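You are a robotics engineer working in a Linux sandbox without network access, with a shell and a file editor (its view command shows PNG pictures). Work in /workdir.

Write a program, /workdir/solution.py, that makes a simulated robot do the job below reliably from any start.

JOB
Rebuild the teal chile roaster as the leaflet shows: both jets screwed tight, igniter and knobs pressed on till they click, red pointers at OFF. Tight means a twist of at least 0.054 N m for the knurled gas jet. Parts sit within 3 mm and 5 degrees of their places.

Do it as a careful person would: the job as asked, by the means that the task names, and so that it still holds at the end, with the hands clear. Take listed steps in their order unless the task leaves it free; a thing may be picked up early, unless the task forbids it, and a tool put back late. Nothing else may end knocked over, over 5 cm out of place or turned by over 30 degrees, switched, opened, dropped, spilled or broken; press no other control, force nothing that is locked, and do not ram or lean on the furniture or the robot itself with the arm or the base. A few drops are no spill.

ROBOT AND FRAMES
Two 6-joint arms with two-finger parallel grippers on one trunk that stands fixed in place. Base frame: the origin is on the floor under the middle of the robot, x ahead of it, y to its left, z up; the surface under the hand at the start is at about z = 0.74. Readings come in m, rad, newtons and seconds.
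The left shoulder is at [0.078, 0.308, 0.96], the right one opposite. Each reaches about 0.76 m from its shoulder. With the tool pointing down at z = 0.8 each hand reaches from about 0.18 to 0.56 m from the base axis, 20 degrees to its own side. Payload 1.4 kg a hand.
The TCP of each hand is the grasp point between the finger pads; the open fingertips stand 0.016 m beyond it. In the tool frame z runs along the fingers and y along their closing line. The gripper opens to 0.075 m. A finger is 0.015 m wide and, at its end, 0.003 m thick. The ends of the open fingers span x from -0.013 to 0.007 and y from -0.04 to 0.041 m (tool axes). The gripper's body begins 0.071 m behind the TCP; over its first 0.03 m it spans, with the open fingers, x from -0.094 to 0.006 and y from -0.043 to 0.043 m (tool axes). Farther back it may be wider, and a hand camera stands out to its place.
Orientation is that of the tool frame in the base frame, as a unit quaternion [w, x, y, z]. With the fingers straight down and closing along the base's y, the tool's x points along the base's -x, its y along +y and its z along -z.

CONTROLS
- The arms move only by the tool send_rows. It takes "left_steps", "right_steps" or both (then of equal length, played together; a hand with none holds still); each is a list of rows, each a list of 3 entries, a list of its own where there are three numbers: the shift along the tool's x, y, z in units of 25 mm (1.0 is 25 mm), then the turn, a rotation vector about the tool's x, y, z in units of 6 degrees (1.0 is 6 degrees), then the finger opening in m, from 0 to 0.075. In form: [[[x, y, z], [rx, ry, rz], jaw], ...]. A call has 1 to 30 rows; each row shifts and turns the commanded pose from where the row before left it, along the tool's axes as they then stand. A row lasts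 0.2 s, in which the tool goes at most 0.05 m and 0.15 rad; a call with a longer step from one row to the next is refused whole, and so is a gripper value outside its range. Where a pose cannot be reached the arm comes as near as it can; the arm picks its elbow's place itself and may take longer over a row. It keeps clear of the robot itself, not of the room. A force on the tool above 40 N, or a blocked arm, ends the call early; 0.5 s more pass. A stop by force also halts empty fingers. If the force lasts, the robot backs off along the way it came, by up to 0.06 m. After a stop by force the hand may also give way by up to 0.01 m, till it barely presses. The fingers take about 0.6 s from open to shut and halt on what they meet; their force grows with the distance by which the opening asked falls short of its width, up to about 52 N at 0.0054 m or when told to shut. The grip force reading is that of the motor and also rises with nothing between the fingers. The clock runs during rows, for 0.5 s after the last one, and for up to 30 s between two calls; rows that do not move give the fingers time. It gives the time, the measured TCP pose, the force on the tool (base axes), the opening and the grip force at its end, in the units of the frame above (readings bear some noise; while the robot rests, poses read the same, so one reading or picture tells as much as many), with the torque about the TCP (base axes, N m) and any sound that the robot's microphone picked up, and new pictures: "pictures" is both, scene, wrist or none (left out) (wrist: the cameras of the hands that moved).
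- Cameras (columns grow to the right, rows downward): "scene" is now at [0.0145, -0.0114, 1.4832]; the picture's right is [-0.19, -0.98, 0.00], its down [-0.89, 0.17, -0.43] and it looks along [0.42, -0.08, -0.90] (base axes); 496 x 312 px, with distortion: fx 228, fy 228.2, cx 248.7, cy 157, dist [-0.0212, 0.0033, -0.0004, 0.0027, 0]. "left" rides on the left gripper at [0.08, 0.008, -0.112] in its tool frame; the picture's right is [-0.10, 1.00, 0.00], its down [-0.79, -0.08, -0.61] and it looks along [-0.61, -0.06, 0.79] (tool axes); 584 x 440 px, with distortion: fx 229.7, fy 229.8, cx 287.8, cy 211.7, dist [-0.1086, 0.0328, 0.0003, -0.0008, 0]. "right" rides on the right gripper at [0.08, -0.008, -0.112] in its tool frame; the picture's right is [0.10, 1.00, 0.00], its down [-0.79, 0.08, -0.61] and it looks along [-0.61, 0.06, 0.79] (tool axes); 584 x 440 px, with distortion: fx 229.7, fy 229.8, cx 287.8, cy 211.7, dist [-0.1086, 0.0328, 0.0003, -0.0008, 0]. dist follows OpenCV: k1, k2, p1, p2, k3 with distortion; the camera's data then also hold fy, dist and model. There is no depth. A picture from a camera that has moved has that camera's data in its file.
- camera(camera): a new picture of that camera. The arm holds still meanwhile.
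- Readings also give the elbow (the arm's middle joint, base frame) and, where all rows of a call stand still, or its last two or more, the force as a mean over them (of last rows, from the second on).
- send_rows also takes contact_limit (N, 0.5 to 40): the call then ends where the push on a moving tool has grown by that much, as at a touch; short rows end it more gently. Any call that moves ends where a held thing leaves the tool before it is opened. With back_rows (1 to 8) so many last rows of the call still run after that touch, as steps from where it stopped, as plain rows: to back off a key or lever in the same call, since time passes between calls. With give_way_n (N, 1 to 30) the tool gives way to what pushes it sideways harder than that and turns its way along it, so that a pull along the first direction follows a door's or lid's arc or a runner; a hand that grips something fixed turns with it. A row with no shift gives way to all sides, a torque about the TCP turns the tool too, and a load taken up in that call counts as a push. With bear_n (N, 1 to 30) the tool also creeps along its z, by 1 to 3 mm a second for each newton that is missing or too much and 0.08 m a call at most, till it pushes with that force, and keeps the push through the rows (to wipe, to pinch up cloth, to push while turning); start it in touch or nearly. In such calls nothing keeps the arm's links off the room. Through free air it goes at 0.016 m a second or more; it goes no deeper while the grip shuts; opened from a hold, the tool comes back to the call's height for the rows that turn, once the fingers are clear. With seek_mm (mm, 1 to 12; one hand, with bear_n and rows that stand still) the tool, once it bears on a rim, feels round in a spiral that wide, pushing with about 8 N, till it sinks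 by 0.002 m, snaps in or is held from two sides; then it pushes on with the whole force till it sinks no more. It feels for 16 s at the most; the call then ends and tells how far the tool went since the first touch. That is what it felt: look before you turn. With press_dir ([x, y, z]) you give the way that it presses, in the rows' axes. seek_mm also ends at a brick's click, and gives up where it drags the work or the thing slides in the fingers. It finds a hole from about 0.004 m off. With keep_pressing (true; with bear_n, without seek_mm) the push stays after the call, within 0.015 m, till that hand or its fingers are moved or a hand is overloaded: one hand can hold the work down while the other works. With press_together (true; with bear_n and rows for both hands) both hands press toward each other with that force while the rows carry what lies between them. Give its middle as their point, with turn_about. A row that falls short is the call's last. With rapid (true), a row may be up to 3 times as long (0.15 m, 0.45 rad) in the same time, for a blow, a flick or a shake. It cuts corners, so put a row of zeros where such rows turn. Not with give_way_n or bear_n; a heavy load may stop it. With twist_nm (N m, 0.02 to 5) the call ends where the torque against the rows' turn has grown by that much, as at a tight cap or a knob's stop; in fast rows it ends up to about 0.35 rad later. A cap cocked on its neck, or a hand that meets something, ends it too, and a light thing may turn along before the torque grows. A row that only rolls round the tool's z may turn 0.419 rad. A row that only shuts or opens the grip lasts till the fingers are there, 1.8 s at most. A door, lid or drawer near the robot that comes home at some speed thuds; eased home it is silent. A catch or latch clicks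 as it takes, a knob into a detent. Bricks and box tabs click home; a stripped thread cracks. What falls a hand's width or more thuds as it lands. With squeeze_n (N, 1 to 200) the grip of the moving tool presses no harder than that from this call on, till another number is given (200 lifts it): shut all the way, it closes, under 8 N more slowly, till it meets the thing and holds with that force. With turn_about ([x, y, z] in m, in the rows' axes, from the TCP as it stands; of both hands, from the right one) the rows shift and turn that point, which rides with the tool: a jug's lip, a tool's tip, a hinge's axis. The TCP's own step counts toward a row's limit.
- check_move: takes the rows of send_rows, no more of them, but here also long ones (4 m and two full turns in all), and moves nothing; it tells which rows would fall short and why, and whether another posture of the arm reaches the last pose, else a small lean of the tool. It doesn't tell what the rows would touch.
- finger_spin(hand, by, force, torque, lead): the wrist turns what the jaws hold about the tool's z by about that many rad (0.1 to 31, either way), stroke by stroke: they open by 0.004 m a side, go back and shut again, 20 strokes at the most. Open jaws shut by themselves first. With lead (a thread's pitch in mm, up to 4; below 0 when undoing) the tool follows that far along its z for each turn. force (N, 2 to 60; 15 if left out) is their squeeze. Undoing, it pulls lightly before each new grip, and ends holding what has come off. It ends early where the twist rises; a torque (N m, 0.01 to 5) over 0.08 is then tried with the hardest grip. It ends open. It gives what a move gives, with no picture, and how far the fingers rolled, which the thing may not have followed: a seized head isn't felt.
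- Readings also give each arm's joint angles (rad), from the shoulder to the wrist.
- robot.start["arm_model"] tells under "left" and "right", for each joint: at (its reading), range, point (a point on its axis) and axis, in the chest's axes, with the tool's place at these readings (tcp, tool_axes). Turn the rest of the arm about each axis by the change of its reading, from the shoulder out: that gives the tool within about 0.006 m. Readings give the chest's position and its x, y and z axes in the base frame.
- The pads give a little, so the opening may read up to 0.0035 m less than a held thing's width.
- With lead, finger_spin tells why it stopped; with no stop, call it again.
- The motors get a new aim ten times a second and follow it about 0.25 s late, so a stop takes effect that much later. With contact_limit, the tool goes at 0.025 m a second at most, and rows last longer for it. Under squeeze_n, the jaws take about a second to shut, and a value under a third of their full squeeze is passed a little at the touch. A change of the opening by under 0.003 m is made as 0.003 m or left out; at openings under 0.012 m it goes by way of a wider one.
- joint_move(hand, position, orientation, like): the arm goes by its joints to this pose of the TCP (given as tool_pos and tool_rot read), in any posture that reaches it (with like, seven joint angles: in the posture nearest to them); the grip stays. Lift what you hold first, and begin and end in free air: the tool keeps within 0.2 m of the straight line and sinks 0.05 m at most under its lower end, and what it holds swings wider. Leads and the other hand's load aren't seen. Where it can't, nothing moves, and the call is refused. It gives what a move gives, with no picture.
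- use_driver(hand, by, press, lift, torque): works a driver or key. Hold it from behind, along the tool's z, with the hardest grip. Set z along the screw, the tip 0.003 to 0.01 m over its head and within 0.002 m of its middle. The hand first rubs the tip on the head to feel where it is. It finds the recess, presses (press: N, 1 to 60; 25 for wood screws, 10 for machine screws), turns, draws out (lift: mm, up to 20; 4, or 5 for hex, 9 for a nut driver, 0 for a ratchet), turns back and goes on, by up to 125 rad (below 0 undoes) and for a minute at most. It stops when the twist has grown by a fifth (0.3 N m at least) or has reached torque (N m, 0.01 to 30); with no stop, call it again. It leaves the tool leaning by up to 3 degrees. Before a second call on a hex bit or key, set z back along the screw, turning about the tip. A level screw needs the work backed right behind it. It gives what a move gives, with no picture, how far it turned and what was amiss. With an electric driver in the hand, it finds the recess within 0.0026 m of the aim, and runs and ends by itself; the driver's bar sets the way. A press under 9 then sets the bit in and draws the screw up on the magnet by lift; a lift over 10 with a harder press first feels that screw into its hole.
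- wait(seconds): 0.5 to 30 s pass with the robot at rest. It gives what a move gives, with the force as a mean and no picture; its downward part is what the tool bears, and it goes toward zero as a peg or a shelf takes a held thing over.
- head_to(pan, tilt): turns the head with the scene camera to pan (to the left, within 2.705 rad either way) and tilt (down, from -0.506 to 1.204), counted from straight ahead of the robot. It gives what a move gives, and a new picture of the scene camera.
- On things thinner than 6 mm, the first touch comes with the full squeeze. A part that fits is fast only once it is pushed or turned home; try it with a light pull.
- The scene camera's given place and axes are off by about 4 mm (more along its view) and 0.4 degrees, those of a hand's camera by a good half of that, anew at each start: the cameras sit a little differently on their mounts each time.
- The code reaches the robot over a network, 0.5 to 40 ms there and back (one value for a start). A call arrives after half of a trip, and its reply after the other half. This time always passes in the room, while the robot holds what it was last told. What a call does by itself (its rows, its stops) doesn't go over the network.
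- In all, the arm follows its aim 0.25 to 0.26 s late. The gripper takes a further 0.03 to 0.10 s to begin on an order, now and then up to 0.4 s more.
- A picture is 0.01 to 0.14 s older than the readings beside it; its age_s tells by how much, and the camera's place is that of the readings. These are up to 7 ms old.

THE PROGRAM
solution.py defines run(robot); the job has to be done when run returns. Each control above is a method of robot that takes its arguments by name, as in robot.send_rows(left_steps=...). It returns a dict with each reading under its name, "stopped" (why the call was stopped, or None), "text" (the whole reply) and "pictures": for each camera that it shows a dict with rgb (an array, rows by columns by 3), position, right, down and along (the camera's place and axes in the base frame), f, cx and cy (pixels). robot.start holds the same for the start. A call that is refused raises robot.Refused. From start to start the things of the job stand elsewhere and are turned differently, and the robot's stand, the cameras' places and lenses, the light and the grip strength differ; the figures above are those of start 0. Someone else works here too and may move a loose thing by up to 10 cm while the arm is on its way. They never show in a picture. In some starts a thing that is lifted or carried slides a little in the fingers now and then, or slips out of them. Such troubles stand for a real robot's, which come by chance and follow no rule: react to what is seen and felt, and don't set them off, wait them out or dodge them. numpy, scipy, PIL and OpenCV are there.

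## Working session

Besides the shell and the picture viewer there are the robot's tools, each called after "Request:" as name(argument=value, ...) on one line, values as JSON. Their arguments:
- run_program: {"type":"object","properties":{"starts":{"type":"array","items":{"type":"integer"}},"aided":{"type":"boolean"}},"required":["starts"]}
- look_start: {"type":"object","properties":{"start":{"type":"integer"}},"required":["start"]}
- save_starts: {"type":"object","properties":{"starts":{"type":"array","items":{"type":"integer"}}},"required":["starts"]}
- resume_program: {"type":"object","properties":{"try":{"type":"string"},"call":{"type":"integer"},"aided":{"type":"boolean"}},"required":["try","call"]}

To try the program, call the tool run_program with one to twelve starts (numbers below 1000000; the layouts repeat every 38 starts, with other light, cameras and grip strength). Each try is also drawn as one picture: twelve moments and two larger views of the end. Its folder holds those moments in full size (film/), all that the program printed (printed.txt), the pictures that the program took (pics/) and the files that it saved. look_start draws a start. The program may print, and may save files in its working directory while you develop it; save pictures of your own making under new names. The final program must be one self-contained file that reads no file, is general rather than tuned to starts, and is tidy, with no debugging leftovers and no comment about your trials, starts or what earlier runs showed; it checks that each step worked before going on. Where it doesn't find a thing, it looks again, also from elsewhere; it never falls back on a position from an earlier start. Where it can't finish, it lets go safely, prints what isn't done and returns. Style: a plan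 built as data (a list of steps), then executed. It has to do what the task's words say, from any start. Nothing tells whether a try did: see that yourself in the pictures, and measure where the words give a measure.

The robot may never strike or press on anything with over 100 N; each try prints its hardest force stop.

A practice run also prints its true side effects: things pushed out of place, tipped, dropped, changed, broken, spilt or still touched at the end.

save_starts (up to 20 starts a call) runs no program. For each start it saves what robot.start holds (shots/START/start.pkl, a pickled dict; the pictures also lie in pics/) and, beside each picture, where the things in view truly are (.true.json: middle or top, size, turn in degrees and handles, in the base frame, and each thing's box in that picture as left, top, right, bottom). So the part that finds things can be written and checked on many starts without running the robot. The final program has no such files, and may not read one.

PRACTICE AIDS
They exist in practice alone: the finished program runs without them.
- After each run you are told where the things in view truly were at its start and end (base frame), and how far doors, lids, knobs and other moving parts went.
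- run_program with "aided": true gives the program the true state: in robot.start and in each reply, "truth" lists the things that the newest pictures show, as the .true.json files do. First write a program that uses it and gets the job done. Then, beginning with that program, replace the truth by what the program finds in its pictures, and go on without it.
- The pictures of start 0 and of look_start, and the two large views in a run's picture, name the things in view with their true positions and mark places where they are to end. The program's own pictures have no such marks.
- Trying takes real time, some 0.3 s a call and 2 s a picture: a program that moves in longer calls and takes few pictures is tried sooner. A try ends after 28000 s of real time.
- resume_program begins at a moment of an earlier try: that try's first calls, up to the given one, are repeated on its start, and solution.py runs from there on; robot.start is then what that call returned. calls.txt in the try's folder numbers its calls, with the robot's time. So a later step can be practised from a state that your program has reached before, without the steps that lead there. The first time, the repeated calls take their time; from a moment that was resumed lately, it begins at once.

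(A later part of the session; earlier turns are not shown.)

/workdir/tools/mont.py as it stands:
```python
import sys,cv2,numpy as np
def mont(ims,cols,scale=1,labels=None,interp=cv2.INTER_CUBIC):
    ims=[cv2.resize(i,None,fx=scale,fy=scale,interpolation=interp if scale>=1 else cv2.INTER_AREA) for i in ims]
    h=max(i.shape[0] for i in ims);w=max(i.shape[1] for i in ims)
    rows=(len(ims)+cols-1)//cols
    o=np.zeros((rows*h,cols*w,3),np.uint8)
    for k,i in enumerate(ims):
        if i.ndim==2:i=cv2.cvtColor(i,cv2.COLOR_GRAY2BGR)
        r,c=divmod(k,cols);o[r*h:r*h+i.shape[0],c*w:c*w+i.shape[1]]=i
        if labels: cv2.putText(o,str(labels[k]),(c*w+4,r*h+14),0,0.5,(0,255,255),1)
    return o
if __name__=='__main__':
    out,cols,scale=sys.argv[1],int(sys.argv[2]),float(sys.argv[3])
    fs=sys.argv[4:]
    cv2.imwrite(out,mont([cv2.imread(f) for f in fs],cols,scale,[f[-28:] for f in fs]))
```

```bash
cd /workdir; cat src/82_route.py src/90_plan.py src/95_run.py src/70_arm.py
```

```text
# ----------------------------------------------------- planning the grasps

EXTRA_MOVE = 25.0    # the cost of setting a part down once more
CRAMPED, HOPELESS = 50.0, 200.0


def hand_costs(arm, poses, opening, relief):
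    """What it costs to bring the open hand down to each of these poses."""
    lean = np.degrees(np.arccos(np.clip(-poses[..., 2, 2], -1, 1)))
    gaze = np.degrees(np.arccos(np.clip(poses[..., 2, :3] @ (0.54, 0, -0.84), -1, 1)))
    cost = (arm.strain(poses) + 0.5 * np.minimum(arm.strain(drawn_back(poses, 25)), 100)
            + 0.15 * lean + 0.3 * np.maximum(0, gaze - 80))
    for pose in arm.failures:
        cost += np.interp(norm(carry(poses, HAND_CORNERS) - carry(pose, HAND_CORNERS)).max(-1), (20, 45), (30, 0))
    near = (cost < np.inf) & (lean < 74)
    tips, rest = hand_points(opening)
    for points, margin, room, price in ((tips, 1, 1.5, 100), (tips, 2, 0, 2), (tips, 4, 0, 0.5),
                                        (rest, 4, 3, 30), (rest, 9, 15, 0.5)):
        lack = np.maximum(0, room - relief.clearance(poses[near], points, margin))
        cost[near] += price * np.minimum(lack, 10)
    return np.where(near, cost, np.inf)


class Route:
    """The cheapest way of a part to its seat, if need be with a new grasp on the way."""

    def __init__(self, bench, part, step):
        self.part, self.kind, self.arm = part, part.kind, bench.carrier
        self.relief = bench.relief(without=part)
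        self.ways = list(itertools.product(bench.arms, self.kind.grips))
        self.stations = [bench.roaster @ step.seat]
        self.solve()
        if self.cost > EXTRA_MOVE + 10:
            self.stations += self.spare_seats(bench) + self.spare_places(bench)
            self.solve()

    def spare_seats(self, bench):
        others = [other.pose for other in bench.loose if other is not self.part]
        return [seat @ at(0, 0, 0, turn) for seat in bench.free_seats(self.kind)
                if all(norm((seat - pose)[:3, 3]) > 20 for pose in others)
                for turn in self.kind.spare_turns]

    def spare_places(self, bench):
        """Poses on bare table near the robot."""
        radius, rest = self.kind.radius, self.kind.rest_like(self.part.pose)
        places = grid((380, 0), (160, 420), 20).reshape(-1, 3) + (0, 0, TABLE)
        places = places[(self.relief.height(places, radius + 25) == TABLE) & (places[:, 0] > 180 + radius)]
        if len(places) == 0 or rest is None:
            return []
        crowding = sum(self.relief.height(places, radius + more) > TABLE for more in (50, 80))
        merit = -abs(places[:, 0] - 300) - abs(abs(places[:, 1]) - 200) / 2 - 60 * crowding
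        return [frame(places[k]) @ attitude for k in best_apart(places, merit, 120, 5)
                for attitude in headings(rest, self.kind.symmetry, 30)]

    def costs(self, arm, grip, pose, grasps, relief):
        """Rows for the part's equal turns, and columns for the grasps."""
        return grip.risk + hand_costs(arm, pose @ self.kind.turns[:, None] @ grasps, grip.opening, relief)

    def solve(self):
        """Find what it costs to go on from each station, and from that the best next move."""
        tables = [np.array([self.costs(arm, grip, station, grip.poses, self.relief).min(0)
                            for station in self.stations]) for arm, grip in self.ways]
        onward = np.r_[0, np.full(len(self.stations) - 1, np.inf)]
        for _ in range(4):
            after = [(1.5 * table + onward[:, None]).min(0) for table in tables]
            again = np.min([(table + then).min(1) for table, then in zip(tables, after)], 0)
            onward = np.minimum(onward, again + EXTRA_MOVE)
        if self.arm and self.arm.load:
            self.choose_station(onward)
        else:
            self.choose_grasp(after)

    def choose_grasp(self, after):
        options, self.cramped = [], True
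        for (arm, grip), then in zip(self.ways, after):
            first = self.costs(arm, grip, self.part.pose, grip.poses, self.relief)
            cost = first + then
            self.cramped &= not np.any((first < CRAMPED + grip.risk) & (cost < HOPELESS))
            turn, grasp = np.unravel_index(cost.argmin(), cost.shape)
            options.append((cost.min(), arm, grip, self.kind.turns[turn] @ grip.poses[grasp]))
        self.cost, self.arm, self.grip, self.grasp = min(options, key=lambda option: option[0])

    def choose_station(self, onward):
        """Where to set the part down as it now sits in the hand, and at which of its equal turns."""
        cost = np.array([self.costs(self.arm, self.arm.hold, station, inv(self.arm.held)[None], self.relief)
                         for station in self.stations])[..., 0] * 1.5 + onward[:, None]
        station, turn = np.unravel_index(cost.argmin(), cost.shape)
        self.cost, self.final = cost.min(), station == 0
        self.station = self.stations[station] @ self.kind.turns[turn]


RAKE = Grip(np.array([at(-gap, 0, 7) @ frame(w=(0, np.radians(tilt), 0)) @ pinch((9, 0, 0), yaw, lean)
                      for gap in (3, 5, 7) for tilt in (0, 10) for yaw in (90, 270) for lean in (-15, 0, 15, 30)]),
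            0, 18)


def plan_rake(bench, part):
    """Cost, arm, first pose and pull of the best way to roll a lying part to where it can be taken."""
    kind, relief, options = part.kind, bench.relief(without=part), []
    middle = carry(part.pose, kind.shape[0].core().mean(0))
    ground = at(*middle[:2], middle[2] - kind.radius, yaw_of(part.pose @ inv(ALONG_X)))
    for arm, heading in itertools.product(bench.arms, (60, 75, 90, 105, 120, 240, 255, 270, 285, 300)):
        way = (ground @ at(0, 0, 0, heading))[:3, 0]
        starts = np.vstack([ground @ at(x, 0, 0, heading) @ RAKE.poses for x in (-6, 0, 6)])
        lead = np.tile(carry(RAKE.poses, PADS[:3, 3][None])[:, 0, 0], 3)
        first = hand_costs(arm, starts, RAKE.opening, relief) + 3 * lead + 0.1 * abs(heading % 180 - 90)
        worst = 0
        for length in (8, 13, 20, 30, 42) if first.min() < 2 * HOPELESS else ():
            pull = frame(length * way)
            worst = np.maximum(worst, hand_costs(arm, pull @ starts, RAKE.opening, relief))
            cost = first + worst + min(
                hand_costs(arm, pull @ part.pose @ grip.poses, grip.opening, relief).min() for grip in kind.grips)
            options.append((cost.min() - 0.1 * length, arm, starts[cost.argmin()], pull))
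    return min(options, key=lambda option: option[0], default=(np.inf, None, None, None))


# ---------------------------------------------------------------- the plan

@dataclass(eq=False)
class Step:
    name: str
    kind: Kind
    seat: np.ndarray
    fasten: object = None


def slot(angle):
    return at(0, 0, 0, angle) @ at(101.65, 0, 1, 180)


PLAN = [
    Step("screw in the left gas jet", JET, at(*STUDS[0], 3), screw),
    Step("screw in the right gas jet", JET, at(*STUDS[1], 3), screw),
    Step("press in the igniter", IGNITER, at(*SOCKET, 2), press),
    Step("set the burner body over the jets", BURNER, at(0, 0, 0)),
    Step("set on the large flame ring", LARGE_RING, at(0, 0, 24)),
    Step("set on the large flame cover", LARGE_COVER, at(0, 0, 32)),
    Step("set on the small flame ring", SMALL_RING, at(0, 0, 36)),
    Step("set on the small flame cover", SMALL_COVER, at(0, 0, 44)),
    Step("put in the back left pan support", SUPPORT, slot(45)),
    Step("put in the back right pan support", SUPPORT, slot(315)),
    Step("put in the front left pan support", SUPPORT, slot(135)),
    Step("put in the front right pan support", SUPPORT, slot(225)),
    Step("press on the left knob", KNOB, at(*STEMS[0], 3), press),
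    Step("press on the right knob", KNOB, at(*STEMS[1], 3), press),
    Step("lay the screen on the supports", SCREEN, at(0, 0, 70.5, -90)),
]


# ---------------------------------------------------------- doing the plan

PATIENCE = 10    # troubles that one piece of work may meet


def get_bearings(bench):
    bench.find_landmarks()
    for arm in bench.arms:
        bench.place_lens(arm)
        bench.survey_roaster(arm)


def seat_part(bench, step):
    for _ in range(12):
        (deliver if bench.carrier else fetch)(bench, step)
        if step in bench.fitted:
            return
    raise Trouble(f"the {step.kind.name} does not get nearer to its seat")


def recover(bench, trouble):
    """After a trouble: stop pushing, see what the hands still hold, and lift them clear."""
    for arm in bench.arms:
        arm.bias = np.zeros(6)
        if arm.pose[2, 3] > 930 and not arm.load:
            continue
        arm.relax()
        if arm.load and not arm.hold.fits(arm.width):
            bench.last_place[arm.load.kind], arm.load = arm.pose[:3, 3], None
        arm.weight = arm.load.kind.weight if arm.load else 0.0
        if not arm.load and arm.jaw == 0:
            arm.grip(arm.width + 12)
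        arm.line((raised if arm.load else drawn_back)(arm.pose, 30))
    if isinstance(trouble, Unseen):
        arm = bench.carrier or bench.nearer_arm(bench.roaster[:3, 3])
        try:
            bench.survey_roaster(arm)
        except Unseen:
            bench.survey_roaster(bench.other(arm))


def persist(bench, work, *arguments):
    """Do a piece of work, and after a trouble go on with it from where things then stand."""
    trouble = None
    for _ in range(PATIENCE):
        try:
            if trouble:
                recover(bench, trouble)
            return work(bench, *arguments)
        except (Trouble, bench.robot.Refused) as error:
            note("TROUBLE", str(error))
            trouble = error
    raise Trouble(str(trouble))


def stand_back(bench):
    """Put back what a hand still holds, and take both hands out of the way."""
    if bench.carrier:
        put_back(bench)
    for arm in bench.arms:
        bench.park(arm)


def run(robot):
    bench, todo = Bench(robot), list(PLAN)
    try:
        for work in (get_bearings, bring_roaster, Bench.survey_parts):
            persist(bench, work)
        for step in PLAN:
            persist(bench, seat_part, step)
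            if step.fasten:
                persist(bench, step.fasten, step)
            todo.remove(step)
    except Trouble as trouble:
        print(f"Stopped, because {trouble}. Not done:", *(step.name for step in todo), sep="\n- ")
    try:
        persist(bench, stand_back)
    except Trouble as trouble:
        print(f"The hands are not out of the way, because {trouble}.")
# ------------------------------------------------------------------ an arm

TRAVEL_HEIGHT = 845.0    # nothing of the hand or its load goes lower between two places
EASY_BEND = 0.85         # an elbow that is bent less reads badly and may stall
TRUNK = (170, 860)       # the hand is kept ahead of this x or above this z
DITHER = np.outer([1, -0.85, 0.7, -0.55, 0.4, -0.25, 0.1, 0], [12, 16, -16, 16, 16, 16]) / 1000


class Arm:
    """Moves one arm between true poses, through its joint angles."""

    def __init__(self, robot, side, calibration):
        self.robot, self.side, self.calibration = robot, side, calibration
        self.sign = np.sign(SHOULDER[side][1])
        self.take(robot.start)
        self.mount = inv(forward(side, self.q)[0]) @ camera_pose(robot.start["pictures"][side])
        self.lens_shift = np.zeros(3)
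        self.command = self.q     # the joint angles last asked for
        self.bias = np.zeros(6)   # by how much they lead the readings at rest
        self.jaw = 75.0           # the opening asked for
        self.load = None          # the part in the hand
        self.hold = None          # the grip that holds it
        self.held = np.eye(4)     # its pose in the tool frame
        self.weight = 0.0         # how much of it the arm bears
        self.adrift = False       # whether rows fell short, which leaves the command unknown
        self.clicks = 0
        self.failures = []        # poses of the hand that did not work

    def take(self, reply):
        read = frame(1000 * np.array(reply[self.side + "_tool_pos"]))
        w, x, y, z = reply[self.side + "_tool_rot"]
        read[:3, :3] = Rotation.from_quat([x, y, z, w]).as_matrix()
        self.reply, self.q = reply, inverse(self.side, read)
        self.width = 1000 * reply[self.side + "_width"]

    @property
    def pose(self):
        return self.calibration.pose(self.side, self.q)

    def heading(self, point):
        return np.degrees(np.arctan2(*(point - SHOULDER[self.side])[1::-1]))

    def angles(self, poses, least_bend=LOW[2]):
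        return self.calibration.angles(self.side, poses, least_bend)

    def strain(self, poses):
        """A cost for each pose that grows near the arm's limits and is infinite beyond them."""
        q = self.angles(poses, 0.0)
        margin = np.minimum(q - LOW, HIGH - q).min(-1)
        bend = np.minimum(q[..., 2], inverse(self.side, poses)[..., 2])
        room = (carry(poses, HAND_CORNERS)[..., ::2] - TRUNK).max(-1).min(-1)
        cost = (100 * np.maximum(0, 1.05 - bend) ** 2 + 300 * np.maximum(0, 0.22 - margin) ** 2
                + 0.1 * np.maximum(0, 25 - room) ** 2 + 20 * np.maximum(0, -2.0 - q[..., 1]))
        return np.where((margin > 0.03) & (bend > LOW[2]) & (room > 5), cost, np.inf)

    def aim(self, pose, force=(0, 0, 0), least_bend=LOW[2]):
        """The joint angles to ask for, for the hand to carry its load at a pose and push so."""
        q = np.clip(self.angles(pose, least_bend), LOW, HIGH)
        lift = np.array([0, 0, self.weight])
        wrench = np.r_[lift + force, np.cross(pose[:3, :3] @ self.held[:3, 3], lift)]
        return q + self.bias + forward(self.side, q)[1].T @ wrench / STIFFNESS

    def overshoot(self, poses, force):
        """The poses that have to be asked for, for the hand to push so at each of these."""
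        return np.reshape([self.calibration.pose(self.side, self.aim(pose, force)) for pose in poses], (-1, 4, 4))

    def rows(self, path):
        """The argument of a call with one row for each set of joint angles."""
        poses = np.array([forward(self.side, q)[0] for q in (self.command, *path)])
        steps = inv(poses[:-1]) @ poses[1:]
        turns = Rotation.from_matrix(steps[:, :3, :3]).as_rotvec(degrees=True)
        return {self.side + "_steps": [[shift.tolist(), turn.tolist(), self.jaw / 1000]
                                       for shift, turn in zip(steps[:, :3, 3] / 25, turns / 6)]}

    def can_follow(self, path):
        """Whether the robot finds a path clear of itself."""
        path = np.array(path)[np.linspace(0, len(path) - 1, 30).round().astype(int)]
        return "fall short" not in self.robot.check_move(**self.rows(path))["text"]

    def play(self, path, **options):
        path = np.clip(path, LOW - 0.03, HIGH + 0.01)
        for piece in np.split(path, range(30, len(path), 30)):
            self.take(self.robot.send_rows(**self.rows(piece), **options))
            self.command = self.q if self.reply["stopped"] else piece[-1]
            self.clicks += any(sound in self.reply["text"] for sound in ("snap", "click"))
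            self.adrift |= "out of reach" in self.reply["text"]
            if why := self.reply["stopped"]:
                raise (Blocked if "blocked" in why else Trouble)(f"the {self.side} arm stopped: {why}")
            if "meet the other arm" in self.reply["text"]:
                self.anchor()
                raise Blocked("the arms are in each other's way")
        if self.adrift:
            self.anchor()

    def anchor(self):
        """Command the pose where the hand is."""
        position, orientation, like = (self.reply[f"{self.side}_{name}"]
                                       for name in ("tool_pos", "tool_rot", "joint angles"))
        self.command = self.q
        with suppress(self.robot.Refused):
            self.take(self.robot.joint_move(hand=self.side, position=position, orientation=orientation, like=like))
            self.adrift = False

    def paced(self, path, pace):
        """Rows through these joint angles at up to so many mm a row, easing in and out."""
        path = np.array([self.command, *path])
        poses = [forward(self.side, q)[0] for q in path]
        steps = np.array([twist(b, a) for a, b in zip(poses, poses[1:])])
        costs = np.max([norm(steps[:, :3]), 320 * norm(steps[:, 3:]),
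                        250 * abs(np.diff(path, axis=0)).max(1)], 0) / pace
        marks = np.r_[0, np.cumsum(costs + 1e-6)]
        count = int(np.ceil(marks[-1])) + 2
        speeds = np.minimum(1, np.minimum(np.arange(count), np.arange(count)[::-1]) * 0.4 + 0.3)
        times = np.cumsum(speeds) / speeds.sum() * marks[-1]
        return np.transpose([np.interp(times, marks, joint) for joint in path.T])

    def follow(self, path, pace=40.0):
        self.play(self.paced(path, pace))

    def straight(self, start, end):
        """Joint angles along a line. Where it rises, the elbow is not stretched further."""
        lower = min(start, end, key=lambda pose: pose[2, 3])
        upright = norm(twist(end, start)[:2]) < 3
        least_bend = min(EASY_BEND, self.angles(lower)[2] - 0.15) if upright else 0
        step = twist(end, start)
        count = int(max(norm(step[:3]) / 15, norm(step[3:]) / 0.06)) + 1
        return [self.aim(nudge(start, step * k / count), least_bend=max(LOW[2], least_bend))
                for k in range(1, count + 1)]

    def line(self, pose, pace=25.0):
        self.follow(self.straight(self.pose, pose), pace)

    def outline(self):
        """Points on the hand and its load, in the tool frame. The load may turn between the pads."""
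        load = [carry(pivoted(self.held, angle), self.load.kind.surface) for angle in (-25, 0, 25) if self.load]
        return np.vstack([*hand_points(round(self.width)), *load])

    def way_to(self, pose, relief):
        """A path straight up, across above everything on the way, and straight down to the pose."""
        points, floor = self.outline(), TRAVEL_HEIGHT

        def aloft(T):
            return raised(T, max(0, floor - carry(T, points)[:, 2].min()))

        def eased(T):
            return self.calibration.pose(self.side, self.angles(aloft(T), EASY_BEND))

        for floor in np.arange(floor, 1000, 12):
            q0, q1 = self.angles(eased(self.pose)), self.angles(eased(pose))
            across = np.array([eased(self.calibration.pose(self.side, q))
                               for q in np.linspace(q0, q1, int(abs(q1 - q0).max() / 0.05) + 2)])
            if relief.clearance(across, points, 22).min() > 20:
                break
        return (self.straight(self.pose, aloft(self.pose)) + [self.aim(T) for T in across]
                + self.straight(aloft(pose), pose))

    def shake(self, q, size=1.0):
        """Ask for these joint angles, and shake the joints' friction off."""
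        lead = self.paced([q], 20)[:-1] if abs(q - self.command).max() > 0.025 else []
        self.play([*lead, *q + size * DITHER])

    def settle(self, pose, within=0.6, tries=4, point=(0, 0, 0)):
        """Correct until a point of the hand is in place."""
        for k in range(tries):
            self.shake(self.aim(pose))
            lag = np.clip(self.angles(pose), LOW, HIGH) - self.q
            self.bias = np.clip(self.bias + (0.5 if k else 0.8) * lag, -0.08, 0.08)
            error = carry(pose, point) - carry(self.pose, point)
            if norm(error[:2]) < within and abs(error[2]) < 2 * within:
                break

    def relax(self):
        """Stop pushing and carrying, so that the arm does not spring when it lets go."""
        self.weight = 0.0
        self.follow([self.q + self.bias], 20)

    def grip(self, opening, **options):
        self.jaw = float(np.clip(opening, 0, 75))
        self.play([self.command], **options)

    def shoot(self, bodies):
        picture = self.robot.camera(camera=self.side)["pictures"][self.side]
        self.q = inverse(self.side, camera_pose(picture) @ inv(self.mount))
        self.calibration.moved_to(self.side, self.q)
        shot = Shot(picture, None)
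        self.locate(shot, bodies)
        return shot

    def locate(self, shot, bodies):
        """Give a shot the camera's pose and the bodies in view, as they are known by now."""
        hand = self.pose
        shot.pose = hand @ frame(self.lens_shift) @ self.mount
        shot.bodies = [(hand_shape(round(self.width)), hand), *bodies]

    def spread_at(self, point):
        """The covariance with which the camera tells the pose of a thing at this point."""
        return self.calibration.spread(self.calibration.sensitivity(self.side, self.q, point))
```

```bash
cd /workdir; cat tools/dr.py; cat tools/t_study.py; cat tools/nv.py
```

```text
"""logging harness around core.run for practice runs"""
import sys; sys.path.insert(0,'/workdir/tools')
from dv import *
import dv, core, traceback
LOG=[None]; BENCH=[None]; T0=time.time()
def say(*a):
    print(f'#{REC[0].n} t{REC[0].t:.0f}',*a,file=LOG[0],flush=True)
DEADLINE=[1e9]; CAP=[None]
class Overtime(Exception): pass
class Rec2(Rec):
    def __getattr__(s,name):
        if name.startswith('_'): raise AttributeError(name)
        if name=='Refused': return s._r.Refused
        def f(**k):
            if s.t>DEADLINE[0]: DEADLINE[0]=1e9; raise Overtime()
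            try: r=getattr(s._r,name)(**k)
            except s._r.Refused as e: s.n+=1; say('REFUSED',name,str(e)[:300]); raise
            s.n+=1; s.log.append((name,{a:b for a,b in k.items() if 'steps' not in a},{a:b for a,b in r.items() if a not in('pictures','text')})); s.t=r.get('time_s',s.t)
            if r.get('truth') is not None and r.get('pictures'): s.truth=r['truth']
            extra=' | '.join(l for l in r['text'].split('\n') if l.strip() and not l.startswith(('left_','right_','chest','time_s','head pan','left joints','right joints','stops so far')))
            if extra and name not in('camera','head_to') or r.get('stopped'): say('   **',name,extra[:300])
            return r
        return f
NAMES={getattr(core,v).name:k for k,v in KINDNAMES.items()}
def middle(kind): return np.r_[(36,0) if kind is SCREEN else ((kind.surface.min(0)+kind.surface.max(0))/2)[:2],HEIGHT[kind.name]/2]
def versus(kind,pose):
    c=carry(pose,middle(kind)); ts=[t for t in REC[0].truth if t['name']==NAMES[kind.name]]
    if not ts: return ''
    t=min(ts,key=lambda t:norm(1000*np.array(t['centre'])-c)); p=1000*np.array(t['centre'])
    out='| err %s'%(c-p)
    R=[x for x in REC[0].truth if x['name']=='chile roaster']
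    if R:
        R=true_roaster(R); l=carry(inv(R),p)
        if abs(l[0]+32)<150 and abs(l[1])<130: out+=' rel %s true %s'%(carry(inv(BENCH[0].roaster),c)-l,l-(0,0,middle(kind)[2]))
    out+=' tilt %.0f'%t['tilt']
    if kind.symmetry!=ROUND: out+=' dyaw %.1f'%wrap(yaw_of(pose)-yaw_of(part_pose(t)),180)
    return out
def show(x):
    return fmt(x) if isinstance(x,np.ndarray) and x.shape==(4,4) else fmtw(x) if isinstance(x,np.ndarray) and x.shape==(6,) else '%.2f'%x if isinstance(x,float) else x
PICS={}
def keep(tag,shot,pose):
    rec=REC[0]
    if id(shot.rgb) not in PICS: PICS[id(shot.rgb)]=(shot.rgb,cv2.imencode('.jpg',shot.rgb,[cv2.IMWRITE_JPEG_QUALITY,97,cv2.IMWRITE_JPEG_SAMPLING_FACTOR,cv2.IMWRITE_JPEG_SAMPLING_FACTOR_444])[1])
    rec.notes.append(dict(tag=tag,n=rec.n,jpg=PICS[id(shot.rgb)][1],pic=dict(f=shot.focal[0],fy=shot.focal[1],cx=shot.centre[0],cy=shot.centre[1],dist=shot.dist),cam=shot.pose.copy(),
        bodies=[(shape_name(s),p) for s,p in shot.bodies],pose=pose,truth=rec.truth,roaster=BENCH[0].roaster,width=[a.width for a in BENCH[0].arms]))
    for k in list(PICS)[:-3]: del PICS[k]
def shape_name(s):
    if s is CAMERA_BODY: return 'camera'
    for m in (*KINDS,*LANDMARKS):
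        if m.shape is s: return m.name
    return next(w for w in range(-5,82) if hand_shape(w) is s)
def named(n): return CAMERA_BODY if n=='camera' else hand_shape(n) if isinstance(n,int) else next(m for m in (*KINDS,*LANDMARKS) if m.name==n).shape
def reshot(n): return Shot(dict(n['pic'],rgb=cv2.imdecode(n['jpg'],1)),n['cam'],[(named(s),p) for s,p in n['bodies']])
def _note(tag,*a):
    if len(a)>=3 and isinstance(a[2],Fit):
        shot,model,fit=a[:3]
        if fit.pose is None: return say(tag,'none')
        if tag.startswith('sight') and (fit.count<60 or (model is not ROASTER and fit.score<0.42)): return
        if tag.startswith('stock') and fit.score<0.3: return
        extra=versus(model,fit.pose) if isinstance(model,Kind) else ''
        R=[x for x in REC[0].truth if x['name']=='chile roaster']
        if model is ROASTER and R: extra='| err '+fmtw(twist(BENCH[0].roaster,true_roaster(R)))
        say(tag,*([] if tag.startswith('sight') else [fmt(fit.pose)]),'s%.2f n%d'%(fit.score,fit.count),*map(show,a[3:]),extra); keep(tag,shot,fit.pose)
    elif tag=='study':
        shots,kind,merit,pose=a; say('study',kind.name,fmt(pose),'%.2f'%merit,versus(kind,pose))
        for sh in shots: keep('study '+kind.name,sh,pose)
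    elif tag in('poised','lowered'):
        b,arm,station,x=a; say(tag,fmtw(twist(inv(b.roaster)@arm.pose@arm.held,station)),show(x),'w%.1f'%arm.width,'bend %.2f'%arm.q[2])
    else: say(tag,*map(show,a))
core.note=_note
_Bench=core.Bench
def go(robot,body=None,state=None):
    LOG[0]=open('log.txt','w')
    class B(_Bench):
        def __new__(cls,r):
            if state:
                b=pickle.load(open(glob.glob('/workdir/runs/'+state)[0],'rb')); b.robot._r=robot; REC[0]=b.robot
            else: b=_Bench(r)
            BENCH[0]=b; return b
    REC[0]=Rec2(robot); core.Bench=B
    persist=core.persist
    def logged(bench,work,*a):
        say('=====',work.__name__,*[s.name for s in a],'real %.0f cpu %.0f'%(time.time()-T0,time.process_time())); DEADLINE[0]=REC[0].t+CAP[0] if CAP[0] else 1e9; return persist(bench,work,*a)
    core.persist=logged
    try:
        if body: body(B(REC[0]))
        else: core.run(REC[0])
    except Exception: traceback.print_exc(); traceback.print_exc(file=LOG[0])
    finally:
        say('end real %.0f cpu %.0f'%(time.time()-T0,time.process_time())); pickle.dump(REC[0].notes,open('notes.pkl','wb')); pickle.dump(REC[0].log[1:],open('log.pkl','wb'))
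HEIGHT={'gas jet':16,'igniter':32,'burner body':43,'large flame ring':14,'large flame cover':12,'small flame ring':14,'small flame cover':14,'pan support':77,'gas knob':28,'roasting screen':36}
def truly(step):
    k=step.kind; m=middle(k).copy(); m[2]=HEIGHT[k.name]/2; R=[x for x in REC[0].truth if x['name']=='chile roaster']
    ts=[t for t in REC[0].truth if t['name']==NAMES[k.name]]
    if not R or not ts: return None
    offs=[(carry(inv(true_roaster(R)),1000*np.array(t['centre']))-carry(step.seat,m),t['tilt']) for t in ts]
    return min(offs,key=lambda o:norm(o[0]))
_confirm=core.confirm
OVERRULE=[False]
def confirm2(bench,arm,step,part):
    try: _confirm(bench,arm,step,part); ok=True
    except Trouble as e: ok=False; err=e
    t=truly(step)
    if t is not None:
        good=norm(t[0][:2])<3.3 and abs(t[0][2])<2.5 and t[1]<5
        say('verdict',ok,good,t[0],t[1])
        if good and not ok and OVERRULE[0]:
            if part in bench.loose: bench.loose.remove(part)
            bench.fitted.append(step); return
    if not ok: raise err
core.confirm=confirm2
def steps(ks):
    def body(b):
        for work in (get_bearings,bring_roaster,Bench.survey_parts): core.persist(b,work)
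        for k in ks:
            try:
                core.persist(b,seat_part,PLAN[k])
                if PLAN[k].fasten: core.persist(b,PLAN[k].fasten,PLAN[k])
            except (Trouble,Overtime) as e:
                say('TROUBLE GIVEN UP',repr(e))
                if isinstance(e,Overtime): core.recover(b,e)
                try: core.persist(b,stand_back)
                except (Trouble,Overtime) as e: say('TROUBLE STUCK',repr(e)); return
                if 2<k<8 or k<2:
                    pass
        core.persist(b,stand_back)
    return body
import sys; sys.path.insert(0,'/workdir/tools')
from dr import *
def cases(runs=(50,52)):
    out=[]
    for r in runs:
        for d in sorted(glob.glob(f'/workdir/runs/{r:03d}_start*')):
            ns=[n for n in pickle.load(open(d+'/notes.pkl','rb')) if n['tag'].startswith('study')]
            for k in range(0,len(ns)-2,3): out.append((d[-11:].strip('/s'),ns[k:k+3]))
    return out
if __name__=='__main__':
    cs=cases(); pickle.dump(cs,open('/workdir/tools/studies.pkl','wb'))
    for name,ns in cs:
        n=ns[0]; kind=JET if 'jet' in n['tag'] else IGNITER
        ts=[t for t in n['truth'] if t['name']==NAMES[kind.name]]
        c=carry(n['pose'],middle(kind)); t=min(ts,key=lambda t:norm(1000*np.array(t['centre'])-c)) if ts else None
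        print(name,n['n'],kind.name,fmt(n['pose']),'axis %.0f'%np.degrees(np.arctan2(*n['pose'][1::-1,2])),t and (t['centre'],t['yaw'],t['tilt']))
"""nv.py run start out n1,n2.. [tagprefix] [half] : crops of fits"""
import sys; sys.path.insert(0,'/workdir/tools')
from dr import *
def model_of(tag): return next((m for m in (*KINDS,*LANDMARKS) if tag.endswith(m.name)),None)
def view(items,out,half=45,scale=5,cols=4,plain=False):
    ims=[];lab=[]
    for n in items:
        m=model_of(n['tag']); s=reshot(n); c=carry(n['pose'],middle(m)) if isinstance(m,Kind) else n['pose'][:3,3]
        if plain: ims.append(crop(big(s,scale),s,c,half,scale)[...,::-1]); lab.append('')
        ims.append(crop(wire(s,m.shape,n['pose'],scale,step=1.5),s,c,half,scale)[...,::-1]); lab.append(f"#{n['n']} {n['tag']}")
    cv2.imwrite('/workdir/v/'+out,mont(ims,cols,1,lab))
def pickn(run,start,calls,pre=('inspect','load','again')):
    return [n for n in notes(run,start) if n['n'] in calls and n['tag'].startswith(pre)]
if __name__=='__main__':
    a=sys.argv; half=int(a[5]) if len(a)>5 else 45
    view(pickn(int(a[1]),'start'+a[2],list(map(int,a[3].split(','))),tuple(a[4].split(',')) if len(a)>4 else ('inspect','load','again')),'a.png',half,max(1,round(200/half)),plain=len(a)>6)
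```

```bash
cd /workdir/tools; PYTHONPATH=. python t_study.py; sed -n 1,200p dv.py | head -120
```

```text
"""dev helpers around core"""
import sys; sys.path.insert(0,'/workdir/tools')
from core import *
import core, pickle, glob, time, os
from mont import mont
np.set_printoptions(precision=1,suppress=True,linewidth=170)
def save(f,im): cv2.imwrite('/workdir/v/'+f,im[...,::-1])
def load(run,start='*'): return pickle.load(open(glob.glob(f'/workdir/runs/{run:03d}_*{start}/log.pkl')[0],'rb'))
def fmt(T): return '(%.1f %.1f %.1f | yaw %.1f tilt %.1f)'%(*T[:3,3],yaw_of(T),tilt_of(T))
def fmtw(d): return '(%.1f %.1f %.1f | %.1f %.1f %.1f)'%(*d[:3],*np.degrees(d[3:]))
def true_roaster(truth):
    t=[t for t in truth if t['name']=='chile roaster'][0]
    return at(t['centre'][0]*1000,t['centre'][1]*1000,800,t['yaw']+90)@at(21.7,0,0)
def dots(im,px,col,scale,r=6):
    for q in px:
        if np.isfinite(q).all() and abs(q).max()<2000: cv2.circle(im,tuple((((q+.5)*scale-.5)*8).round().astype(int)),r,col,-1,cv2.LINE_AA,3)
def big(shot,scale=2,gamma=0.75): return cv2.resize((255*(shot.rgb/255.)**gamma).astype(np.uint8),None,fx=scale,fy=scale,interpolation=cv2.INTER_CUBIC)
def draw(shot,model,pose,scale=2,im=None):
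    im=big(shot,scale) if im is None else im
    P,px,n,off,w=model.measure(shot,pose,2); ok=(w>0.2)&(abs(off)<1)
    dots(im,px[ok],(0,255,0),scale); dots(im,px[~ok],(255,0,0),scale); return im
def wire(shot,shape,pose,scale=2,im=None,col=(255,0,255),step=2,hide=True):
    im=big(shot,scale) if im is None else im
    P=carry(pose,np.vstack([s.edges(carry(inv(pose),shot.eye),step) for s in shape])[:,:3])
    if hide:
        r=P-shot.eye; P=P[cast([(shape,pose)],shot.eye,r/norm(r)[:,None])[0]>norm(r)-0.5]
    dots(im,shot.project(P),col,scale,5); return im
def crop(im,shot,p,half,scale):
    c=((shot.project(p)+.5)*scale).astype(int); h=int(half*scale)
    im=cv2.copyMakeBorder(im,4*h,4*h,4*h,4*h,cv2.BORDER_CONSTANT); c=np.clip(c,-2*h,[im.shape[1]-6*h,im.shape[0]-6*h])+4*h
    return im[c[1]-h:c[1]+h,c[0]-h:c[0]+h]
class Fake:
    def __init__(s,start): s.start=start

class Rec:
    """records calls, keeps truth, numbers calls"""
    def __init__(s,robot): s._r=robot; s.start=robot.start; s.log=[('start',{},robot.start)]; s.n=0; s.truth=list(robot.start.get('truth') or []); s.t=0; s.notes=[]
    def __getstate__(s): return dict(start=s.start,n=s.n,truth=s.truth,t=s.t)
    def __setstate__(s,d): s.__dict__.update(d); s.log=[]; s.notes=[]
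    def __getattr__(s,name):
        if name.startswith('_'): raise AttributeError(name)
        if name=='Refused': return s._r.Refused
        def f(**k):
            r=getattr(s._r,name)(**k); s.n+=1; s.log.append((name,k,r)); s.t=r.get('time_s',s.t)
            if r.get('truth'): s.truth=r['truth']
            extra=' | '.join(l for l in r['text'].split('\n') if l.strip() and not l.startswith(('left_','right_','chest','time_s','head pan','left joints','right joints')))
            if extra and name not in('camera','head_to') or r.get('stopped'): print(f'   #{s.n} t{s.t:.0f} {name}: {extra[:400]}')
            return r
        return f
REC=[None]
def say(*a): print(f'#{REC[0].n} t{REC[0].t:.0f}',*a,flush=True)
def _note(tag,*a):
    rec=REC[0]
    if len(a)>=3 and isinstance(a[2],Fit):
        shot,model,fit=a[:3]; say(tag,fmt(fit.pose),'score %.2f n %d'%(fit.score,fit.count),*[fmtw(x) if isinstance(x,np.ndarray) and x.shape==(6,) else x for x in a[3:]])
        keep(tag,shot,fit.pose)
    else: say(tag,*[fmt(x) if isinstance(x,np.ndarray) and x.shape==(4,4) else fmtw(x) if isinstance(x,np.ndarray) and x.shape==(6,) else '%.2f'%x if isinstance(x,float) else x for x in a])
def keep(tag,shot,pose=None,**k):
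    rec=REC[0]
    rec.notes.append(dict(tag=tag,n=rec.n,pic=dict(rgb=shot.rgb,f=shot.focal[0],fy=shot.focal[1],cx=shot.centre[0],cy=shot.centre[1],dist=shot.dist),cam=shot.pose.copy(),bodies=list(shot.bodies),pose=pose,truth=rec.truth,**k))
core.note=_note
def reshot(n): return Shot(n['pic'],n['cam'],n['bodies'])
def notes(run,start='*'): return pickle.load(open(glob.glob(f'/workdir/runs/{run:03d}_*{start}/notes.pkl')[0],'rb'))
def begin(robot,state=None):
    if state:
        b=pickle.load(open(glob.glob('/workdir/runs/'+state)[0],'rb')); b.robot._r=robot; REC[0]=b.robot; return b
    REC[0]=Rec(robot); return Bench(REC[0])
def mark(b,tag=''):
    pickle.dump(b,open(f'state{REC[0].n}.pkl','wb')); say('== checkpoint',tag)
def end():
    rec=REC[0]; pickle.dump(rec.notes,open('notes.pkl','wb'))
    pickle.dump([(n,k,{a:b for a,b in r.items() if a!='pictures'}) for n,k,r in rec.log],open('log.pkl','wb'))
def things(name): return [t for t in REC[0].truth if t['name']==name]
def show(arm,tag,T=None):
    r=arm.reply; h=arm.side; J=forward(h,arm.q)[1]; W=np.linalg.solve(J.T,STIFFNESS*(arm.command-arm.bias-arm.q))
    say(tag,h,fmt(arm.pose),'' if T is None else 'err '+fmtw(twist(arm.pose,T)),'F',np.array(r.get(h+'_mean force',r[h+'_wrist_force'])),'Fk',W[:3],'Tz',r[h+'_torque'][2],'w %.1f'%arm.width,'g',r[h+'_grip_force'])
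def plane(shot,T,xr,yr,res=0.2,step=10,gamma=0.6,vertical=False):
    """picture laid on the x-y plane of T (or its x-z plane), x to the right, y/z up, with a grid"""
    xs=np.arange(xr[0],xr[1],res); ys=np.arange(yr[1],yr[0],-res); X,Y=np.meshgrid(xs,ys)
    P=np.stack([X,0*X,Y] if vertical else [X,Y,0*X],-1)
    im=cv2.remap((255*(shot.rgb/255.)**gamma).astype(np.uint8),shot.project(carry(T,P)).astype(np.float32),None,cv2.INTER_CUBIC); o=im.copy()
    for x in np.arange(np.ceil(xr[0]/step)*step,xr[1],step):
        c=int(round((x-xr[0])/res)); cv2.line(o,(c,0),(c,len(ys)),(0,0,255)); [cv2.putText(k,'%d'%x,(c+1,10),0,.35,(0,0,255)) for k in(o,im)]
    for y in np.arange(np.ceil(yr[0]/step)*step,yr[1],step):
        c=int(round((yr[1]-y)/res)); cv2.line(o,(0,c),(len(xs),c),(0,0,255)); [cv2.putText(k,'%d'%y,(0,c-1),0,.35,(0,0,255)) for k in(o,im)]
    return cv2.addWeighted(im,.75,o,.25,0)
def facing(shot,p):
    """frame at p whose x-z plane faces the camera"""
    d=np.array(p)-shot.eye; return at(*p,np.degrees(np.arctan2(d[1],d[0]))-90)
def tpose(t): return at(*(1000*np.array(t['centre'])),t['yaw'])
def nearest(name,p): 
    c=things(name)
    return min(c,key=lambda t:norm(1000*np.array(t['centre'])-p)) if c else None
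def tshow(b,name,p):
    t=nearest(name,np.array(p))
    if t is None: return say(name,'not in truth')
    TR=[x for x in REC[0].truth if x['name']=='chile roaster']
    TR=true_roaster(TR) if TR else b.roaster
    say('   truth',name,1000*np.array(t['centre']),'yaw',t['yaw'],'tilt',t['tilt'],'z',t['foot_top_z'],'size',t['size'],'| on roaster',carry(inv(TR),1000*np.array(t['centre'])),'roaster',fmt(TR))
def snap(b,arm,tag,name=None):
    s=b.shoot(arm); keep(tag,s,arm.pose,width=arm.width)
    if name: tshow(b,name,arm.pose[:3,3])
    return s
def resync(arm):
    q=Rotation.from_matrix(arm.read[:3,:3]).as_quat()
    arm.take(arm.robot.joint_move(hand=arm.side,position=(arm.read[:3,3]/1000).tolist(),orientation=[q[3],*q[:3]]))
    arm.command=arm.q
def dmont(run,out,idx=None,half=110,scale=2,cols=4,p=(0,0,10),start='*'):
    N=notes(run,start); ims=[];lab=[]
    for i,n in enumerate(N):
        if idx is not None and i not in idx: continue
        if idx is None and n['tag']=='roaster': continue
        s=reshot(n); ims.append(crop(big(s,scale),s,carry(s.bodies[0][1],p),half,scale)[...,::-1]); lab.append(f"{i} {n['tag']} #{n['n']}")
    cv2.imwrite('/workdir/v/'+out,mont(ims,cols,1,lab))
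def spin(b,arm,P,total0=0):
    """P(z,yaw); returns when tight"""
    mid=np.degrees(np.arctan2(*(P(0,0)[:3,3]-SHOULDER[arm.side])[1::-1])); cur=mid; total=total0; hits=0
    while total<1400:
        z=max(3.5,6-total/360)
        arm.grip(23)Traceback (most recent call last):
  File "/workdir/tools/t_study.py", line 2, in <module>
    from dr import *
  File "/workdir/tools/dr.py", line 3, in <module>
    from dv import *
  File "/workdir/tools/dv.py", line 3, in <module>
    from core import *
  File "/workdir/tools/core.py", line 10, in <module>
    import cv2
ModuleNotFoundError: No module named 'cv2'
```

```bash
cd /workdir/tools; echo $PYTHONPATH; python t_study.py
```

```text
050_start11 111 igniter (376.0 -241.8 745.7 | yaw 55.5 tilt 90.0) axis 55 ([0.389, -0.229, 0.746], 139.0, 90)
050_start11 120 gas jet (463.5 -184.3 762.0 | yaw 0.2 tilt 0.1) axis 69 ([0.468, -0.185, 0.77], -90.0, 0)
050_start11 174 gas jet (383.2 -194.0 747.0 | yaw -138.6 tilt 89.9) axis -139 ([0.381, -0.199, 0.747], -54.0, 90)
050_start11 221 gas jet (405.5 -160.7 747.2 | yaw 139.0 tilt 90.0) axis 139 ([0.404, -0.153, 0.748], -113.0, 0)
050_start11 235 gas jet (407.2 -152.0 747.1 | yaw -160.0 tilt 89.9) axis -160 ([0.404, -0.153, 0.748], -113.0, 0)
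050_start11 249 gas jet (399.6 -153.9 740.1 | yaw 0.3 tilt 0.0) axis 31 ([0.404, -0.153, 0.748], -113.0, 0)
050_start11 263 gas jet (405.1 -148.9 747.1 | yaw -139.5 tilt 90.0) axis -139 ([0.404, -0.153, 0.748], -113.0, 0)
050_start27 112 igniter (484.3 -184.5 746.1 | yaw 46.4 tilt 90.0) axis 46 ([0.504, -0.165, 0.746], -133.0, 90)
050_start27 195 gas jet (355.7 -242.9 739.8 | yaw -0.5 tilt 0.0) axis 158 ([0.36, -0.241, 0.748], 106.0, 0)
050_start3 112 igniter (398.5 -334.2 745.9 | yaw -124.2 tilt 89.9) axis -124 ([0.392, -0.345, 0.746], -126.0, 90)
050_start3 121 gas jet (421.1 -294.3 762.0 | yaw -0.0 tilt 0.0) axis 132 ([0.424, -0.291, 0.77], -89.0, 0)
050_start3 183 gas jet (277.4 -226.6 747.1 | yaw -97.6 tilt 90.0) axis -98 ([0.281, -0.231, 0.747], 178.0, 90)
050_start3 247 gas jet (337.3 -156.6 799.4 | yaw -0.4 tilt 0.1) axis 35 ([0.341, -0.155, 0.808], 35.0, 0)
050_start3 268 gas jet (337.6 -156.8 799.3 | yaw -0.0 tilt 0.0) axis 53 ([0.341, -0.155, 0.808], 35.0, 0)
050_start3 320 gas jet (376.5 -299.2 746.8 | yaw 161.6 tilt 89.9) axis 162 ([0.372, -0.293, 0.747], -105.0, 90)
050_start3 337 gas jet (286.0 -325.8 746.9 | yaw 162.6 tilt 89.9) axis 163 ([0.282, -0.319, 0.747], -103.0, 90)
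050_start3 363 gas jet (287.5 -299.5 747.0 | yaw -159.9 tilt 90.0) axis -160 ([0.284, -0.299, 0.747], -66.0, 90)
050_start3 397 gas jet (290.4 -344.3 747.0 | yaw 142.5 tilt 89.9) axis 143 ([0.288, -0.335, 0.747], -125.0, 90)
050_start3 420 gas jet (300.0 -321.7 747.0 | yaw -177.4 tilt 89.9) axis -177 ([0.296, -0.318, 0.747], -84.0, 90)
050_start3 450 gas jet (291.6 -385.8 747.0 | yaw 102.1 tilt 89.9) axis 102 ([0.293, -0.373, 0.747], -164.0, 90)
050_start35 174 gas jet (435.3 -280.3 747.0 | yaw -140.5 tilt 89.9) axis -141 ([0.431, -0.284, 0.747], 121.0, 90)
050_start35 200 gas jet (430.4 -273.5 747.0 | yaw -160.3 tilt 90.0) axis -160 ([0.425, -0.275, 0.747], 103.0, 90)
050_start9 90 igniter (376.7 -254.1 746.2 | yaw 47.0 tilt 90.0) axis 47 ([0.389, -0.239, 0.746], 137.0, 90)
050_start9 139 gas jet (377.2 -233.2 747.0 | yaw -99.3 tilt 90.0) axis -99 ([0.377, -0.237, 0.747], -12.0, 90)
050_start9 165 gas jet (341.3 -238.8 747.3 | yaw -41.1 tilt 90.0) axis -41 ([0.35, -0.24, 0.747], 42.0, 90)
050_start9 188 gas jet (330.1 -257.5 747.2 | yaw -1.7 tilt 90.0) axis -2 ([0.34, -0.253, 0.747], 84.0, 90)
052_start10 385 igniter (496.4 -263.9 745.9 | yaw 78.7 tilt 90.0) axis 79 ([0.5, -0.247, 0.746], 75.0, 90)
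052_start11 259 gas jet (447.5 -234.6 761.6 | yaw -0.0 tilt 0.0) axis 129 ([0.45, -0.235, 0.77], -89.0, 0)
052_start11 409 igniter (377.9 -243.9 745.9 | yaw 55.4 tilt 90.0) axis 55 ([0.389, -0.229, 0.746], 139.0, 90)
052_start11 431 igniter (350.8 -220.1 746.0 | yaw 44.7 tilt 90.0) axis 45 ([0.365, -0.208, 0.746], -45.0, 90)
052_start19 253 gas jet (489.8 -151.8 761.9 | yaw -0.1 tilt 0.0) axis 114 ([0.495, -0.15, 0.77], -90.0, 0)
052_start23 367 igniter (450.3 -380.4 745.8 | yaw 142.5 tilt 90.0) axis 142 ([0.435, -0.371, 0.746], 143.0, 90)
052_start24 116 gas jet (428.8 -280.7 761.8 | yaw -0.1 tilt 0.0) axis 170 ([0.429, -0.279, 0.77], -92.0, 0)
052_start24 125 gas jet (475.1 -281.9 762.0 | yaw 0.1 tilt 0.1) axis 54 ([0.475, -0.28, 0.77], -92.0, 0)
052_start24 394 igniter (406.9 -294.4 745.8 | yaw -116.4 tilt 90.0) axis -116 ([0.4, -0.307, 0.746], -110.0, 90)
052_start24 417 igniter (361.9 -275.2 745.8 | yaw -126.7 tilt 89.9) axis -127 ([0.353, -0.286, 0.746], -37.0, 90)
052_start27 419 igniter (483.8 -183.3 745.9 | yaw 45.9 tilt 89.9) axis 46 ([0.504, -0.165, 0.746], -133.0, 90)
052_start27 512 igniter (228.7 -16.2 805.0 | yaw 116.1 tilt 90.0) axis 116 ([0.226, -0.003, 0.806], -154.0, 90)
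052_start27 537 igniter (229.4 10.6 805.0 | yaw -168.0 tilt 90.0) axis -168 ([0.217, 0.006, 0.806], 103.0, 90)
052_start27 559 igniter (204.6 4.2 805.1 | yaw 117.4 tilt 90.0) axis 117 ([0.201, 0.018, 0.806], 27.0, 90)
052_start32 117 gas jet (459.6 -135.1 769.3 | yaw -2.9 tilt 90.0) axis -3 ([0.468, -0.135, 0.77], -90.0, 0)
052_start32 329 gas jet (353.4 66.0 799.3 | yaw -0.2 tilt 0.0) axis 53 ([0.357, 0.065, 0.807], 7.0, 90)
052_start32 456 gas jet (370.7 62.6 806.3 | yaw -161.7 tilt 90.0) axis -162 ([0.366, 0.056, 0.807], -51.0, 90)
052_start32 492 igniter (494.2 -181.8 746.0 | yaw -84.1 tilt 90.0) axis -84 ([0.497, -0.199, 0.746], -96.0, 90)
052_start37 262 gas jet (445.6 -202.8 761.8 | yaw 0.0 tilt 0.0) axis 6 ([0.448, -0.202, 0.77], -91.0, 0)
```

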